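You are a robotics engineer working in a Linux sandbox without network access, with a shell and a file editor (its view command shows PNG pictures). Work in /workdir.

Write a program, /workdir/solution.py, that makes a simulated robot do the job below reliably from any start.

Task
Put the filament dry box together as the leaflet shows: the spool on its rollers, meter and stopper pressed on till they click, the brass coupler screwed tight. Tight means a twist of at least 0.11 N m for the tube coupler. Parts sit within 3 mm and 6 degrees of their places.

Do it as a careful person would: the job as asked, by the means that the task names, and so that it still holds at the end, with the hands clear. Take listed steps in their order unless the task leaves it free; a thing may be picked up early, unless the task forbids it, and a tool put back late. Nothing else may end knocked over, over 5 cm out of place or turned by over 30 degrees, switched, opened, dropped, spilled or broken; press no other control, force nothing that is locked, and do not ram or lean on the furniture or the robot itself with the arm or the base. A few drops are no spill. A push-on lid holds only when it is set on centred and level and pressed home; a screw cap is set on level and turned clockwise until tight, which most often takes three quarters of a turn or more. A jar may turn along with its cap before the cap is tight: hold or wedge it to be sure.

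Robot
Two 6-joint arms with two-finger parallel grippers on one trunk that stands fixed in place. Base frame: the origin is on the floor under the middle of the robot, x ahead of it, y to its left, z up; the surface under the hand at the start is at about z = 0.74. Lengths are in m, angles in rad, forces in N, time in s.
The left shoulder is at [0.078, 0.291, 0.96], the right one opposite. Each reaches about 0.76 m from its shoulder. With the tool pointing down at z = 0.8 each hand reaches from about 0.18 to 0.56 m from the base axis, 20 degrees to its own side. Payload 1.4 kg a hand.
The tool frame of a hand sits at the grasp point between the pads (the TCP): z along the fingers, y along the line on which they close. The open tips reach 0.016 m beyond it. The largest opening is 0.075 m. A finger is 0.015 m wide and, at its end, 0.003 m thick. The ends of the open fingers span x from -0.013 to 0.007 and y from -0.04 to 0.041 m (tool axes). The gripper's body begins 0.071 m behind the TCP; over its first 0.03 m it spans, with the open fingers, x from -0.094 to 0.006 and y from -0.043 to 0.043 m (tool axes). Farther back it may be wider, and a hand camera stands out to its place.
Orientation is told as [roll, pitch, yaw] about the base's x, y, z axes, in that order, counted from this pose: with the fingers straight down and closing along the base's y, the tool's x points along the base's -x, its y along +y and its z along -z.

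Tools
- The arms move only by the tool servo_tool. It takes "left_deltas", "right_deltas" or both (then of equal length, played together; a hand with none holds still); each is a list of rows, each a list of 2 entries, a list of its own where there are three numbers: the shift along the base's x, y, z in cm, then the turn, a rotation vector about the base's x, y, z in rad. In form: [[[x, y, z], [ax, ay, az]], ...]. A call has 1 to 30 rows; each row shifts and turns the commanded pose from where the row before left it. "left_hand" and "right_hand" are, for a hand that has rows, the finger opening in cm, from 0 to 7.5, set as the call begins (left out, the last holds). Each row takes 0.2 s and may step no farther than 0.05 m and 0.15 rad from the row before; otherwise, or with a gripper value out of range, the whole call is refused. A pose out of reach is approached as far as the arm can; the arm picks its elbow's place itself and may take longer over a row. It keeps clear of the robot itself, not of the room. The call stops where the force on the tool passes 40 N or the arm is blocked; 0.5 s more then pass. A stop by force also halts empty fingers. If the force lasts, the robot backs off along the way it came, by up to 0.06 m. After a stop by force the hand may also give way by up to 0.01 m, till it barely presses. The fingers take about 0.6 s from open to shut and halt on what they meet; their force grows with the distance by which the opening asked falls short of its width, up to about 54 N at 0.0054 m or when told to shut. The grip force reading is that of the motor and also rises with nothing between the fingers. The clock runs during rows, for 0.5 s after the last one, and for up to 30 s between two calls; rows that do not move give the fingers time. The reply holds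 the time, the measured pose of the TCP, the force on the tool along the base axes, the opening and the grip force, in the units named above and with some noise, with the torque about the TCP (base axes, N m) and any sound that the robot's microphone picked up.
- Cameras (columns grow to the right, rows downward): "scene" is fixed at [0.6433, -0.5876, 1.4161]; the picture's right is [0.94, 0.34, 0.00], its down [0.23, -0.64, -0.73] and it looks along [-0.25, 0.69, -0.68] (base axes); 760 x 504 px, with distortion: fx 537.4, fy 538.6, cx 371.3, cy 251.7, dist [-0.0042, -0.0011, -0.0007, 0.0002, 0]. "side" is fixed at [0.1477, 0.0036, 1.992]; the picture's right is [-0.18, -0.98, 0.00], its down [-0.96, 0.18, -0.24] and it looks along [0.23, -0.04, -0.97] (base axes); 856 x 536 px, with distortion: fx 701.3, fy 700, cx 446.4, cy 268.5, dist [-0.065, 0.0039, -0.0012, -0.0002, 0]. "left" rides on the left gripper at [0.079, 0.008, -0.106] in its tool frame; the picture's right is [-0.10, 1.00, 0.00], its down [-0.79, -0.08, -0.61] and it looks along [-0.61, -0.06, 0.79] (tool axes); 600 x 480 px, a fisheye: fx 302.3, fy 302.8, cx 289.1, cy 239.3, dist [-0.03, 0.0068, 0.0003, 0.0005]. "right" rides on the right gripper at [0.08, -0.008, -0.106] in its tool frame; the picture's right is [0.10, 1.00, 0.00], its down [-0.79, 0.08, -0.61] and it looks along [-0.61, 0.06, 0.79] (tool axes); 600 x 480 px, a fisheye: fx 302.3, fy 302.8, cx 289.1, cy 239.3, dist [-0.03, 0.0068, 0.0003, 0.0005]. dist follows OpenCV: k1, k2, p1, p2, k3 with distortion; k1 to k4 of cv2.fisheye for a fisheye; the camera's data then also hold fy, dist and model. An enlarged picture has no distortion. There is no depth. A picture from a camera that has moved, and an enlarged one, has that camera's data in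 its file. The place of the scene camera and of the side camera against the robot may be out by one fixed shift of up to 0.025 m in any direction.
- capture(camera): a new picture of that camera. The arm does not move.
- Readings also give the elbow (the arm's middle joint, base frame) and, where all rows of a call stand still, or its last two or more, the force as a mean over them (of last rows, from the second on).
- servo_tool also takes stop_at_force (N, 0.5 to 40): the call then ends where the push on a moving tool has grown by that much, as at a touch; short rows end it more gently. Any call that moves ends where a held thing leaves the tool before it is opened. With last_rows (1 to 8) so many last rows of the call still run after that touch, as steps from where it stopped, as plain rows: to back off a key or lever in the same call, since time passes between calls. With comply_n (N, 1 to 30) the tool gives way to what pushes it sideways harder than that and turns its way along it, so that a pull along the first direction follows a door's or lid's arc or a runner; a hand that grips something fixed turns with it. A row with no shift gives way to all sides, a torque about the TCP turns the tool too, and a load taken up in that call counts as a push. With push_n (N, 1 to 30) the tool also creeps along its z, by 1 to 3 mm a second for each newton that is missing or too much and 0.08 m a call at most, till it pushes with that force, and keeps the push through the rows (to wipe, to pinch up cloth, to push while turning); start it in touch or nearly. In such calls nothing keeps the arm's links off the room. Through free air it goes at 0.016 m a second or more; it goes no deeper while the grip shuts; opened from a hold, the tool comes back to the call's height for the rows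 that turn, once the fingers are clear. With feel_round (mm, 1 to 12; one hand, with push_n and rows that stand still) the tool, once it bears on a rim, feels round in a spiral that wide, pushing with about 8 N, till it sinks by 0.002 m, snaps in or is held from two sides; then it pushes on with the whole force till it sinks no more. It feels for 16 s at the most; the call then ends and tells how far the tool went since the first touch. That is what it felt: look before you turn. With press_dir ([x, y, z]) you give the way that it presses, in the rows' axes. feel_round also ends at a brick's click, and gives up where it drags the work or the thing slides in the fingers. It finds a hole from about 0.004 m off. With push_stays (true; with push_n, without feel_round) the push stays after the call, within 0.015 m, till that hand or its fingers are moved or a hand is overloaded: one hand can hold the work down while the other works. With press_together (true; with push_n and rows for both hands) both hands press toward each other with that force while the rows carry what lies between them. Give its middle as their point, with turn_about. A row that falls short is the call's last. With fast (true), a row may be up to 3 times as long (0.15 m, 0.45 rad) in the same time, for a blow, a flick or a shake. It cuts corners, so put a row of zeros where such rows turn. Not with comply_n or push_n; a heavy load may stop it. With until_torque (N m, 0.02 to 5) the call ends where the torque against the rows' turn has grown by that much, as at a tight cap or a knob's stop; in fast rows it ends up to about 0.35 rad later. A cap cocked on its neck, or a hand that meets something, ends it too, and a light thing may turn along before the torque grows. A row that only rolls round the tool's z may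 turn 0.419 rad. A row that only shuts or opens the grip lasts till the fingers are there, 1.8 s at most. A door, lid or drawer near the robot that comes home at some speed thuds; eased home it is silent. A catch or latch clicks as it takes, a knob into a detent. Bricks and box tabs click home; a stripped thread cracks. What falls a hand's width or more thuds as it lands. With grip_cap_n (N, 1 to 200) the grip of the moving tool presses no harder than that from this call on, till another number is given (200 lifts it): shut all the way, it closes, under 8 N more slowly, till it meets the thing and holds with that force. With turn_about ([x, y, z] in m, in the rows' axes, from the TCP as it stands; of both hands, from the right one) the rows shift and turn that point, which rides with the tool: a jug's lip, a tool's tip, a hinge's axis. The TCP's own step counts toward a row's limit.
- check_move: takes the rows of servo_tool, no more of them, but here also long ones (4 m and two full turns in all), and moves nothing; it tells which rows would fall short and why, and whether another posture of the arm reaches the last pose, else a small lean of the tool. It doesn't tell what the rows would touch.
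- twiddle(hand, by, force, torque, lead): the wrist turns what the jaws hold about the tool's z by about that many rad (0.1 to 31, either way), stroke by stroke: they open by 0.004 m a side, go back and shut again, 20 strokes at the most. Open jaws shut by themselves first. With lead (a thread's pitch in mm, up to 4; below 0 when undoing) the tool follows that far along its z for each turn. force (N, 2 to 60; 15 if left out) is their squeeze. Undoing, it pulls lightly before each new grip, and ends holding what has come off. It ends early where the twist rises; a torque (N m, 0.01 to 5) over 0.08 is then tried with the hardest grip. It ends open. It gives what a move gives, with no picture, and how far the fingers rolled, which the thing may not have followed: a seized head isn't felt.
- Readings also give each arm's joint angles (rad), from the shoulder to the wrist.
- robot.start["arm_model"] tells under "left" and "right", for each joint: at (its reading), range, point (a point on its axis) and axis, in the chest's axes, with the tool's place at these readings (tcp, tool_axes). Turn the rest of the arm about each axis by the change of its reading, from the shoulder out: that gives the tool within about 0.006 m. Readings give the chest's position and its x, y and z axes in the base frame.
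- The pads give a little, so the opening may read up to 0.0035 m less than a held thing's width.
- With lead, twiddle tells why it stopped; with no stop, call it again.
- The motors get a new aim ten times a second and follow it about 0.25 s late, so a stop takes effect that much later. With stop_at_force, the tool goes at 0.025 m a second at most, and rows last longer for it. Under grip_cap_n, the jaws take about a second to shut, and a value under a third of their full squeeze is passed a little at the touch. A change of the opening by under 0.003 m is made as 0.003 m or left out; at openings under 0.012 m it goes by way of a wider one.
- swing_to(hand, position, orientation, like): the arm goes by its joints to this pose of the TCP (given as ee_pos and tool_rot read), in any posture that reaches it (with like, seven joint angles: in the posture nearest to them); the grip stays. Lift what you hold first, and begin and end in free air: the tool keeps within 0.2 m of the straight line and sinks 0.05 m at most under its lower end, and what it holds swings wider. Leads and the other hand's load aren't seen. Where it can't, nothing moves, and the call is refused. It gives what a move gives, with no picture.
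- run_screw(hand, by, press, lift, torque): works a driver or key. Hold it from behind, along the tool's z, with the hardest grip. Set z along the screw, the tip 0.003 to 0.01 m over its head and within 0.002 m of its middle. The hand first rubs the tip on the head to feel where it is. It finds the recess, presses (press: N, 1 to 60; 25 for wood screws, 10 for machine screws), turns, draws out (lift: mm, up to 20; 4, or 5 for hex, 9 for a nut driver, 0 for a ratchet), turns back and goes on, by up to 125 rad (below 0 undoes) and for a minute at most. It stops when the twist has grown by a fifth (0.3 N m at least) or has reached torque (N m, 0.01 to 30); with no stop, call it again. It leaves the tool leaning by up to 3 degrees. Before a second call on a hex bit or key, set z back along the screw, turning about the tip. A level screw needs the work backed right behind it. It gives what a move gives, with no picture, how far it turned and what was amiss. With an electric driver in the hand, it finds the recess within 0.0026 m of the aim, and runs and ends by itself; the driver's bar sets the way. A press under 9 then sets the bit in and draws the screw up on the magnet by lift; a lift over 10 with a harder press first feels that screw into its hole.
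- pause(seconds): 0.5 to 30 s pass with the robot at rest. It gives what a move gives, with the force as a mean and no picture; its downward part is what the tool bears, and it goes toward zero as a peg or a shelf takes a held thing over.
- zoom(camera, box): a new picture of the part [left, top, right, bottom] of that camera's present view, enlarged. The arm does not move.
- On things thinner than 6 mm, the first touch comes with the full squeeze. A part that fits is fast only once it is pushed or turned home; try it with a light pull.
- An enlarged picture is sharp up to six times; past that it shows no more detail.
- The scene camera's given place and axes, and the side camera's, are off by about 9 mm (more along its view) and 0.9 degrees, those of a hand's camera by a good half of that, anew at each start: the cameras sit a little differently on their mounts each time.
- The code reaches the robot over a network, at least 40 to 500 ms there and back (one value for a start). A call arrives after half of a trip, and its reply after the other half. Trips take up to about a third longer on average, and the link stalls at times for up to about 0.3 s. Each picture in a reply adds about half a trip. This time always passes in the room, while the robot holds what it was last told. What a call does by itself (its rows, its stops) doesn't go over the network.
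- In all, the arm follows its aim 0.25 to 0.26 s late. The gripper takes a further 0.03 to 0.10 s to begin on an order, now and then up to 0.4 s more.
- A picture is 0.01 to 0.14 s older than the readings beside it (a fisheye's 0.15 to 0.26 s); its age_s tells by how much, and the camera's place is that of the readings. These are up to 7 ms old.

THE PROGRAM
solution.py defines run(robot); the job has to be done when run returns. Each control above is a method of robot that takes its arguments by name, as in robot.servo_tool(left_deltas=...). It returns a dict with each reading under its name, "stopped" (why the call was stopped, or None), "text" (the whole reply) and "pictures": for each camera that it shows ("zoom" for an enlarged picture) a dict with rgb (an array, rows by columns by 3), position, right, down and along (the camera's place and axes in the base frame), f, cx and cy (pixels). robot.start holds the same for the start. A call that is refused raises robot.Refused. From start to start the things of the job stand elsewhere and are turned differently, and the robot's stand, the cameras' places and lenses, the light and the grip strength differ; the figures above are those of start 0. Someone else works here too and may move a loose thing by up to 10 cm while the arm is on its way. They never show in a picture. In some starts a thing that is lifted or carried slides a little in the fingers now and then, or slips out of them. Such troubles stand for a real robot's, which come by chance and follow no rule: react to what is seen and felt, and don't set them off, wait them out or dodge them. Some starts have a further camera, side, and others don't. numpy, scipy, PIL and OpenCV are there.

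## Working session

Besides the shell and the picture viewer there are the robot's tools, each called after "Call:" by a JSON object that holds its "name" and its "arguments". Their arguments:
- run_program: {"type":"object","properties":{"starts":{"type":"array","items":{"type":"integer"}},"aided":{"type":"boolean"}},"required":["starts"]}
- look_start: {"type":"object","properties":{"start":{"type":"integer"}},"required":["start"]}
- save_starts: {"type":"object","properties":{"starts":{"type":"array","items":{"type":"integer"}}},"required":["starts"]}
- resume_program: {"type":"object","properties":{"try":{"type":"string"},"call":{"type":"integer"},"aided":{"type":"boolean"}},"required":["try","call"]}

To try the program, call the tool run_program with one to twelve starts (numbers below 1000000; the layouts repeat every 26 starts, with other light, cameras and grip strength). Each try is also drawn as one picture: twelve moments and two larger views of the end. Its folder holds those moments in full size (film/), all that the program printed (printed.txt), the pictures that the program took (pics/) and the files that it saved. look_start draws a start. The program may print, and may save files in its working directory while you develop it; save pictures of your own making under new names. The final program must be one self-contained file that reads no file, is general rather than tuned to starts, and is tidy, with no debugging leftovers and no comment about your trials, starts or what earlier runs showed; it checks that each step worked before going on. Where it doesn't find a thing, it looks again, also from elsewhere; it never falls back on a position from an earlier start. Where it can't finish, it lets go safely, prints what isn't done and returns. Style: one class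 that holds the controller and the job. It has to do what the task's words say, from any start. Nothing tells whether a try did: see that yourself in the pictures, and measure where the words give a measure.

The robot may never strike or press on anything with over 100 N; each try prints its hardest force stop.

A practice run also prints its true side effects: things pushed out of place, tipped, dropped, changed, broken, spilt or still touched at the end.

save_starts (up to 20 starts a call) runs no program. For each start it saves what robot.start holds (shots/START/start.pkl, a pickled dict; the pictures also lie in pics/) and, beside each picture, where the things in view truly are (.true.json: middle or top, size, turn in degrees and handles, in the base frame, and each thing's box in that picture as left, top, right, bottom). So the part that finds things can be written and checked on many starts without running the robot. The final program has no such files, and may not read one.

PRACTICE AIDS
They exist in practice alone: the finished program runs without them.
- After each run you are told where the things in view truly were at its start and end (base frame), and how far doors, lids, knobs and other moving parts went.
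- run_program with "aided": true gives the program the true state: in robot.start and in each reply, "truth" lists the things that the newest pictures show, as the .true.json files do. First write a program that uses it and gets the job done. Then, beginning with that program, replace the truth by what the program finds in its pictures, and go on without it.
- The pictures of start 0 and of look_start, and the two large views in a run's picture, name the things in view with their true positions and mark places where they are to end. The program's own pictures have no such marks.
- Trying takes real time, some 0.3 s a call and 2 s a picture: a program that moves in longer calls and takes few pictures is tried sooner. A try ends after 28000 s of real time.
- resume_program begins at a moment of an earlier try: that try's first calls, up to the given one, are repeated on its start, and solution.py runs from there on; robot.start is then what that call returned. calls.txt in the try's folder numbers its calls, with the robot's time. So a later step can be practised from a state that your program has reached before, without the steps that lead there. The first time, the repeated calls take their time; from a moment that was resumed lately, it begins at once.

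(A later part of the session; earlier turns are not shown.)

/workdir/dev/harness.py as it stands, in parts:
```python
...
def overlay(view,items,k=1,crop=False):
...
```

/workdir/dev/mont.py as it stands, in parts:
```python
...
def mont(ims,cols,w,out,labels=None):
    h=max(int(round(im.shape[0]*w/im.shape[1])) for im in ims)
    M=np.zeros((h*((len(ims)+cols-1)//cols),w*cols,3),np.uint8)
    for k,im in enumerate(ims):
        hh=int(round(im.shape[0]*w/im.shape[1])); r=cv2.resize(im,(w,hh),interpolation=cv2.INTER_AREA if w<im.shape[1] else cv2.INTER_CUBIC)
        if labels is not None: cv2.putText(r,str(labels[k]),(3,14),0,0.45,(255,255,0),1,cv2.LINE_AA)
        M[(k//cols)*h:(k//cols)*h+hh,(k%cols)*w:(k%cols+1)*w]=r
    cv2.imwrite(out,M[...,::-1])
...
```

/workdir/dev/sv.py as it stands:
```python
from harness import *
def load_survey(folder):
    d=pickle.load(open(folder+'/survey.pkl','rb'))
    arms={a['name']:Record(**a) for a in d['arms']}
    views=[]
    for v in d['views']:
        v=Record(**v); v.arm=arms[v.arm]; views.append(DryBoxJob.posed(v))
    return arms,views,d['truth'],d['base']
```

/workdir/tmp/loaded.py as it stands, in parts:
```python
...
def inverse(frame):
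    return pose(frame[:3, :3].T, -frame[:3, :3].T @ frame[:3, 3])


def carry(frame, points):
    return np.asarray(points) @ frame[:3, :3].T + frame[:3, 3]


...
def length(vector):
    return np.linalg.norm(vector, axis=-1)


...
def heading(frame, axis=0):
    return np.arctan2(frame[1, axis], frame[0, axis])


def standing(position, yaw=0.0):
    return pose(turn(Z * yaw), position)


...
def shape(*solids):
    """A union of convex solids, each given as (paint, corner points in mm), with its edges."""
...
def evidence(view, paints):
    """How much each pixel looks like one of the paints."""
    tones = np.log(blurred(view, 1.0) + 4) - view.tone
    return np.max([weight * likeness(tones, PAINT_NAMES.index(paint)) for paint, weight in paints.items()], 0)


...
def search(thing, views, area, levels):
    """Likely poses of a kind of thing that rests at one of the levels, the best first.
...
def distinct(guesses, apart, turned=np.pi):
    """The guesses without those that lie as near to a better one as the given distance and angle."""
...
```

View /workdir/tmp/m.png

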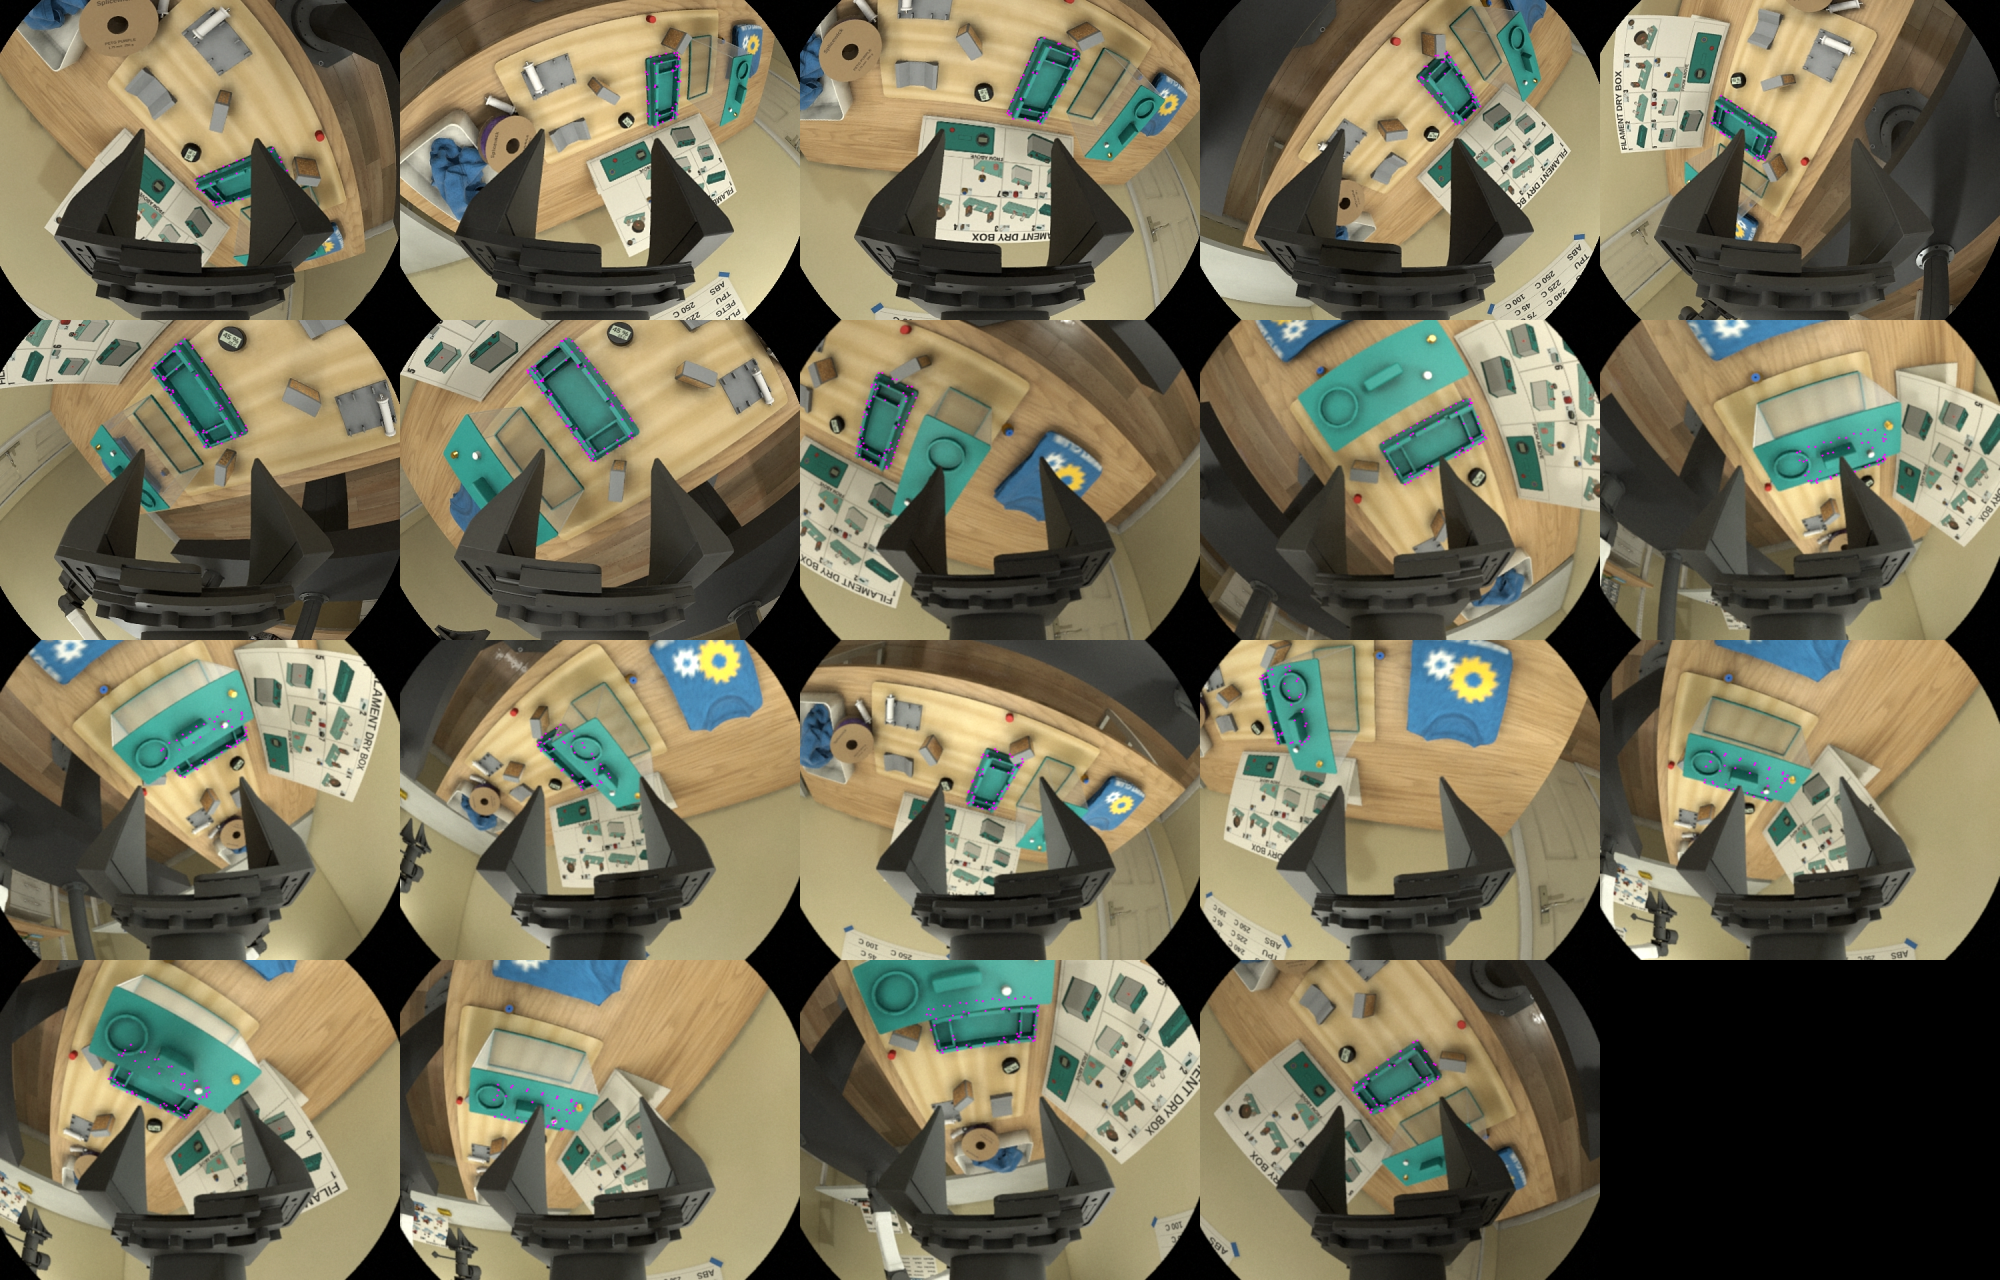

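```bash
cd /workdir; cat >> dev/sv.py <<'EOF'
def aligned(truth,base):
    t=truth['base'][0]; d=(heading(base)-t['yaw']*DEG+np.pi/2)%np.pi-np.pi/2
    A=standing([*base[:2,3],0],d)@inverse(standing([*t['centre'][:2],0],0))
    return {k:[dict(x,centre=carry(A,x['centre']),yaw=x['yaw']+d/DEG) for x in v] for k,v in truth.items()}
EOF
cat > tmp/t2.py <<'EOF'
import sys; sys.path.insert(0,'/workdir/dev')
from sv import *
for s in map(int,sys.argv[1:]):
    arms,views,truth,base=load_survey(f'runs/011_start{s}'); T=aligned(truth,base); print('==',s)
    for name,K in KINDS.items():
        t0=time.time(); g=distinct(search(K,views,WORK_AREA,[0.743]),max(0.02,0.3*length(K.shape.high-K.shape.low)))
        out=[]
        for t in T.get(name,[]):
            d=[length((carry(x.pose,K.shape.centre)-t['centre'])[:2]) for x in g]
            i=int(np.argmin(d)) if d else -1
            out.append(f'rank {i} d {d[i]*1000:.0f} s {g[i].score:.2f}' if d else 'none')
        print(f'{name:10s}',out,np.round([x.score for x in g[:5]],2).tolist(),f'{time.time()-t0:.1f}s')
EOF
(python3 tmp/t2.py 0 1 2 3 8 > tmp/o1.txt &  python3 tmp/t2.py 9 14 16 22 23 > tmp/o2.txt; wait); cat tmp/o1.txt tmp/o2.txt | sed 's/\([0-9]\.[0-9][0-9]\)[0-9]*/\1/g'
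```

```text
== 0
base       ['rank 0 d 5 s 0.49'] [0.49, 0.23, 0.21, 0.21, 0.20] 0.6s
hood       ['rank 0 d 10 s 0.58'] [0.57, 0.25, 0.20, 0.20, 0.20] 0.9s
leaflet    ['rank 1 d 75 s 0.21'] [0.25, 0.20, 0.18, 0.17, 0.15] 1.5s
basket     ['rank 0 d 5 s 0.33'] [0.33, 0.20, 0.18, 0.18, 0.18] 0.6s
spool      ['rank 26 d 49 s 0.13'] [0.31, 0.20, 0.20, 0.18, 0.18] 1.0s
cartridge  ['rank 27 d 46 s 0.26', 'rank 24 d 27 s 0.26'] [0.33, 0.33, 0.33, 0.31, 0.31] 1.8s
roller     ['rank 0 d 4 s 0.57', 'rank 2 d 6 s 0.42'] [0.56, 0.50, 0.41, 0.40, 0.38] 1.4s
meter      ['rank 0 d 1 s 0.46'] [0.46, 0.21, 0.20, 0.18, 0.15] 1.1s
stopper    ['rank 0 d 5 s 0.43'] [0.43, 0.10] 0.7s
coupler    ['rank 0 d 3 s 0.49'] [0.49, 0.40, 0.40, 0.37, 0.34] 1.1s
== 1
base       ['rank 0 d 5 s 0.48'] [0.47, 0.28, 0.25, 0.23, 0.21] 0.6s
hood       ['rank 0 d 8 s 0.56'] [0.56, 0.21, 0.18, 0.15, 0.15] 0.8s
leaflet    ['rank 0 d 88 s 0.25'] [0.25, 0.21, 0.20, 0.18, 0.18] 1.3s
basket     ['rank 0 d 5 s 0.29'] [0.28, 0.25, 0.23, 0.21, 0.20] 0.5s
spool      ['rank 0 d 20 s 0.31'] [0.31, 0.23, 0.18, 0.18, 0.18] 0.9s
cartridge  ['rank 8 d 28 s 0.32', 'rank 27 d 157 s 0.28'] [0.36, 0.36, 0.34, 0.34, 0.34] 1.9s
roller     ['rank 29 d 24 s 0.29', 'rank 0 d 4 s 0.56'] [0.56, 0.5, 0.47, 0.46, 0.43] 1.5s
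meter      ['rank 0 d 2 s 0.50'] [0.5, 0.25, 0.21, 0.20, 0.20] 1.0s
stopper    ['rank 0 d 4 s 0.31'] [0.31, 0.10, 0.10] 0.7s
coupler    ['rank 0 d 2 s 0.44'] [0.43, 0.43, 0.37, 0.37, 0.34] 1.1s
== 2
base       ['rank 0 d 5 s 0.53'] [0.52, 0.30, 0.25, 0.23, 0.21] 0.6s
hood       ['rank 0 d 8 s 0.51'] [0.50, 0.25, 0.25, 0.23, 0.23] 0.8s
leaflet    ['rank 1 d 79 s 0.20'] [0.25, 0.20, 0.20, 0.18, 0.18] 1.5s
basket     ['rank 0 d 3 s 0.34'] [0.34, 0.23, 0.23, 0.21, 0.20] 0.6s
spool      ['rank 0 d 31 s 0.23'] [0.23, 0.20, 0.20, 0.20, 0.20] 0.9s
cartridge  ['rank 28 d 40 s 0.26', 'rank 18 d 154 s 0.28'] [0.36, 0.31, 0.31, 0.31, 0.31] 2.2s
roller     ['rank 0 d 1 s 0.55', 'rank 26 d 18 s 0.30'] [0.55, 0.49, 0.49, 0.43, 0.41] 1.6s
meter      ['rank 0 d 1 s 0.53'] [0.52, 0.28, 0.23, 0.23, 0.20] 1.2s
stopper    ['rank 0 d 4 s 0.28'] [0.28] 0.8s
coupler    ['rank 0 d 6 s 0.44'] [0.43, 0.43, 0.31, 0.31, 0.31] 1.1s
== 3
base       ['rank 0 d 7 s 0.40'] [0.40, 0.25, 0.20, 0.18, 0.17] 0.8s
hood       ['rank 0 d 10 s 0.53'] [0.52, 0.21, 0.17, 0.14, 0.10] 1.2s
leaflet    ['rank 2 d 70 s 0.17'] [0.28, 0.23, 0.17, 0.15, 0.15] 2.1s
basket     ['rank 0 d 17 s 0.28'] [0.28, 0.21, 0.21, 0.20, 0.20] 0.8s
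spool      ['rank 0 d 20 s 0.21'] [0.20, 0.18, 0.17, 0.17, 0.15] 1.3s
cartridge  ['rank 36 d 105 s 0.21', 'rank 23 d 38 s 0.24'] [0.34, 0.33, 0.31, 0.31, 0.31] 2.1s
roller     ['rank 0 d 3 s 0.56', 'rank 6 d 9 s 0.43'] [0.56, 0.49, 0.47, 0.47, 0.46] 1.7s
meter      ['rank 0 d 3 s 0.41'] [0.40, 0.20, 0.18, 0.18, 0.15] 1.5s
stopper    ['rank 0 d 1 s 0.49'] [0.49] 1.1s
coupler    ['rank 10 d 2 s 0.30'] [0.38, 0.34, 0.34, 0.34, 0.34] 1.7s
== 8
base       ['rank 0 d 7 s 0.48'] [0.47, 0.23, 0.23, 0.23, 0.20] 0.7s
hood       ['rank 0 d 5 s 0.49'] [0.49, 0.36, 0.20, 0.18, 0.17] 0.9s
leaflet    ['rank 4 d 43 s 0.17'] [0.23, 0.20, 0.17, 0.17, 0.17] 1.4s
basket     ['rank 0 d 17 s 0.26'] [0.25, 0.21, 0.20, 0.20, 0.20] 0.6s
spool      ['rank 0 d 17 s 0.31'] [0.31, 0.23, 0.21, 0.21, 0.20] 1.1s
cartridge  ['rank 12 d 21 s 0.31', 'rank 35 d 16 s 0.27'] [0.36, 0.34, 0.34, 0.34, 0.34] 2.1s
roller     ['rank 1 d 5 s 0.55', 'rank 0 d 4 s 0.59'] [0.58, 0.55, 0.5, 0.47, 0.46] 1.8s
meter      ['rank 0 d 2 s 0.43'] [0.43, 0.25, 0.17, 0.15, 0.15] 1.1s
stopper    ['rank 0 d 3 s 0.67'] [0.67, 0.10, 0.09] 0.7s
coupler    ['rank 5 d 2 s 0.28'] [0.34, 0.34, 0.31, 0.28, 0.28] 1.0s
== 9
base       ['rank 0 d 4 s 0.47'] [0.46, 0.25, 0.25, 0.20, 0.18] 0.6s
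hood       ['rank 0 d 8 s 0.53'] [0.52, 0.28, 0.25, 0.20, 0.17] 0.9s
leaflet    ['rank 3 d 56 s 0.19'] [0.25, 0.23, 0.21, 0.18, 0.18] 1.4s
basket     ['rank 2 d 19 s 0.23'] [0.25, 0.23, 0.23, 0.23, 0.23] 0.6s
spool      ['rank 0 d 29 s 0.24'] [0.23, 0.21, 0.20, 0.18, 0.18] 1.0s
cartridge  ['rank 35 d 64 s 0.27', 'rank 7 d 69 s 0.32'] [0.40, 0.36, 0.36, 0.34, 0.34] 1.9s
roller     ['rank 2 d 10 s 0.48', 'rank 0 d 3 s 0.58'] [0.57, 0.49, 0.47, 0.46, 0.44] 1.5s
meter      ['rank 0 d 3 s 0.33'] [0.33, 0.27, 0.23, 0.23, 0.21] 1.0s
stopper    ['rank 0 d 4 s 0.54'] [0.54, 0.07] 0.7s
coupler    ['rank 11 d 5 s 0.31'] [0.46, 0.43, 0.40, 0.40, 0.38] 1.1s
== 14
base       ['rank 0 d 10 s 0.47'] [0.46, 0.23, 0.23, 0.23, 0.20] 0.6s
hood       ['rank 0 d 9 s 0.51'] [0.50, 0.25, 0.23, 0.18, 0.18] 0.8s
leaflet    ['rank 4 d 58 s 0.18'] [0.28, 0.20, 0.18, 0.18, 0.18] 1.4s
basket     ['rank 0 d 12 s 0.31'] [0.31, 0.25, 0.21, 0.20, 0.20] 0.5s
spool      ['rank 0 d 13 s 0.25'] [0.25, 0.21, 0.20, 0.18, 0.18] 0.8s
cartridge  ['rank 10 d 42 s 0.29', 'rank 24 d 15 s 0.25'] [0.36, 0.34, 0.34, 0.34, 0.33] 1.9s
roller     ['rank 1 d 4 s 0.53', 'rank 0 d 5 s 0.57'] [0.56, 0.52, 0.5, 0.46, 0.44] 1.5s
meter      ['rank 0 d 5 s 0.48'] [0.47, 0.15, 0.15, 0.14, 0.14] 1.1s
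stopper    ['rank 0 d 5 s 0.54'] [0.54, 0.10, 0.09] 0.7s
coupler    ['rank 18 d 3 s 0.21'] [0.41, 0.37, 0.37, 0.36, 0.34] 1.1s
== 16
base       ['rank 0 d 5 s 0.47'] [0.46, 0.25, 0.23, 0.23, 0.20] 0.6s
hood       ['rank 0 d 12 s 0.53'] [0.52, 0.21, 0.17, 0.15, 0.12] 0.7s
leaflet    ['rank 2 d 50 s 0.17'] [0.27, 0.18, 0.17, 0.15, 0.15] 1.4s
basket     ['rank 0 d 40 s 0.21'] [0.20, 0.20, 0.20, 0.18, 0.18] 0.6s
spool      ['rank 0 d 37 s 0.19'] [0.18, 0.18, 0.18, 0.18, 0.17] 0.9s
cartridge  ['rank 24 d 70 s 0.25', 'rank 10 d 107 s 0.29'] [0.38, 0.37, 0.34, 0.33, 0.31] 2.0s
roller     ['rank 3 d 8 s 0.47', 'rank 1 d 0 s 0.48'] [0.49, 0.47, 0.46, 0.46, 0.43] 1.9s
meter      ['rank 0 d 2 s 0.37'] [0.37, 0.12, 0.12, 0.12, 0.12] 1.2s
stopper    ['rank 0 d 2 s 0.65'] [0.64] 0.8s
coupler    ['rank 0 d 1 s 0.40'] [0.40, 0.37, 0.34, 0.34, 0.31] 1.1s
== 22
base       ['rank 0 d 5 s 0.45'] [0.44, 0.25, 0.23, 0.21, 0.18] 0.8s
hood       ['rank 0 d 4 s 0.59'] [0.58, 0.30, 0.17, 0.12, 0.12] 1.0s
leaflet    ['rank 1 d 67 s 0.20'] [0.28, 0.20, 0.20, 0.18, 0.17] 2.2s
basket     ['rank 0 d 3 s 0.28'] [0.28, 0.25, 0.20, 0.20, 0.18] 0.8s
spool      ['rank 0 d 34 s 0.30'] [0.30, 0.28, 0.20, 0.18, 0.18] 1.4s
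cartridge  ['rank 27 d 44 s 0.28', 'rank 25 d 97 s 0.28'] [0.36, 0.36, 0.36, 0.36, 0.34] 2.4s
roller     ['rank 1 d 8 s 0.54', 'rank 4 d 6 s 0.49'] [0.55, 0.54, 0.50, 0.5, 0.49] 1.8s
meter      ['rank 0 d 5 s 0.30'] [0.30, 0.25, 0.20, 0.20, 0.20] 1.6s
stopper    ['rank 0 d 5 s 0.52'] [0.51, 0.07] 1.2s
coupler    ['rank 7 d 5 s 0.36'] [0.40, 0.38, 0.38, 0.38, 0.37] 1.7s
== 23
base       ['rank 0 d 4 s 0.47'] [0.46, 0.25, 0.23, 0.20, 0.20] 0.7s
hood       ['rank 0 d 12 s 0.50'] [0.5, 0.20, 0.15, 0.15, 0.15] 0.8s
leaflet    ['rank 0 d 82 s 0.25'] [0.25, 0.20, 0.18, 0.17, 0.17] 1.5s
basket     ['rank 0 d 5 s 0.35'] [0.34, 0.21, 0.20, 0.20, 0.18] 0.6s
spool      ['rank 0 d 23 s 0.34'] [0.34, 0.23, 0.21, 0.21, 0.20] 1.1s
cartridge  ['rank 2 d 29 s 0.33', 'rank 27 d 136 s 0.27'] [0.37, 0.33, 0.33, 0.31, 0.31] 2.1s
roller     ['rank 1 d 2 s 0.52', 'rank 0 d 3 s 0.53'] [0.52, 0.51, 0.50, 0.44, 0.43] 1.7s
meter      ['rank 0 d 2 s 0.52'] [0.51, 0.31, 0.21, 0.20, 0.20] 1.1s
stopper    ['rank 0 d 2 s 0.68'] [0.68, 0.15, 0.10, 0.10, 0.10] 0.7s
coupler    ['rank 1 d 4 s 0.42'] [0.43, 0.41, 0.37, 0.37, 0.36] 1.0s
```

```bash
cd /workdir; cat > tmp/t3.py <<'EOF'
import sys; sys.path.insert(0,'/workdir/dev')
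from sv import *
ims=[];lab=[]
for s,i in ((0,2),(3,2),(9,1),(16,9)):
    arms,views,truth,base=load_survey(f'runs/011_start{s}'); v=views[i]
    ims.append(overlay(v,[])[:330]); lab.append(s)
    for trio in (('granule','grey','card'),('brass','white','blue'),('purple','paper','black')):
        ims.append((np.dstack([evidence(v,{p:1}) for p in trio])*255).astype(np.uint8)[:330]); lab.append('/'.join(trio))
mont(ims,4,500,'tmp/m.png',lab)
EOF
python3 tmp/t3.py
```

```text
(no output)
```

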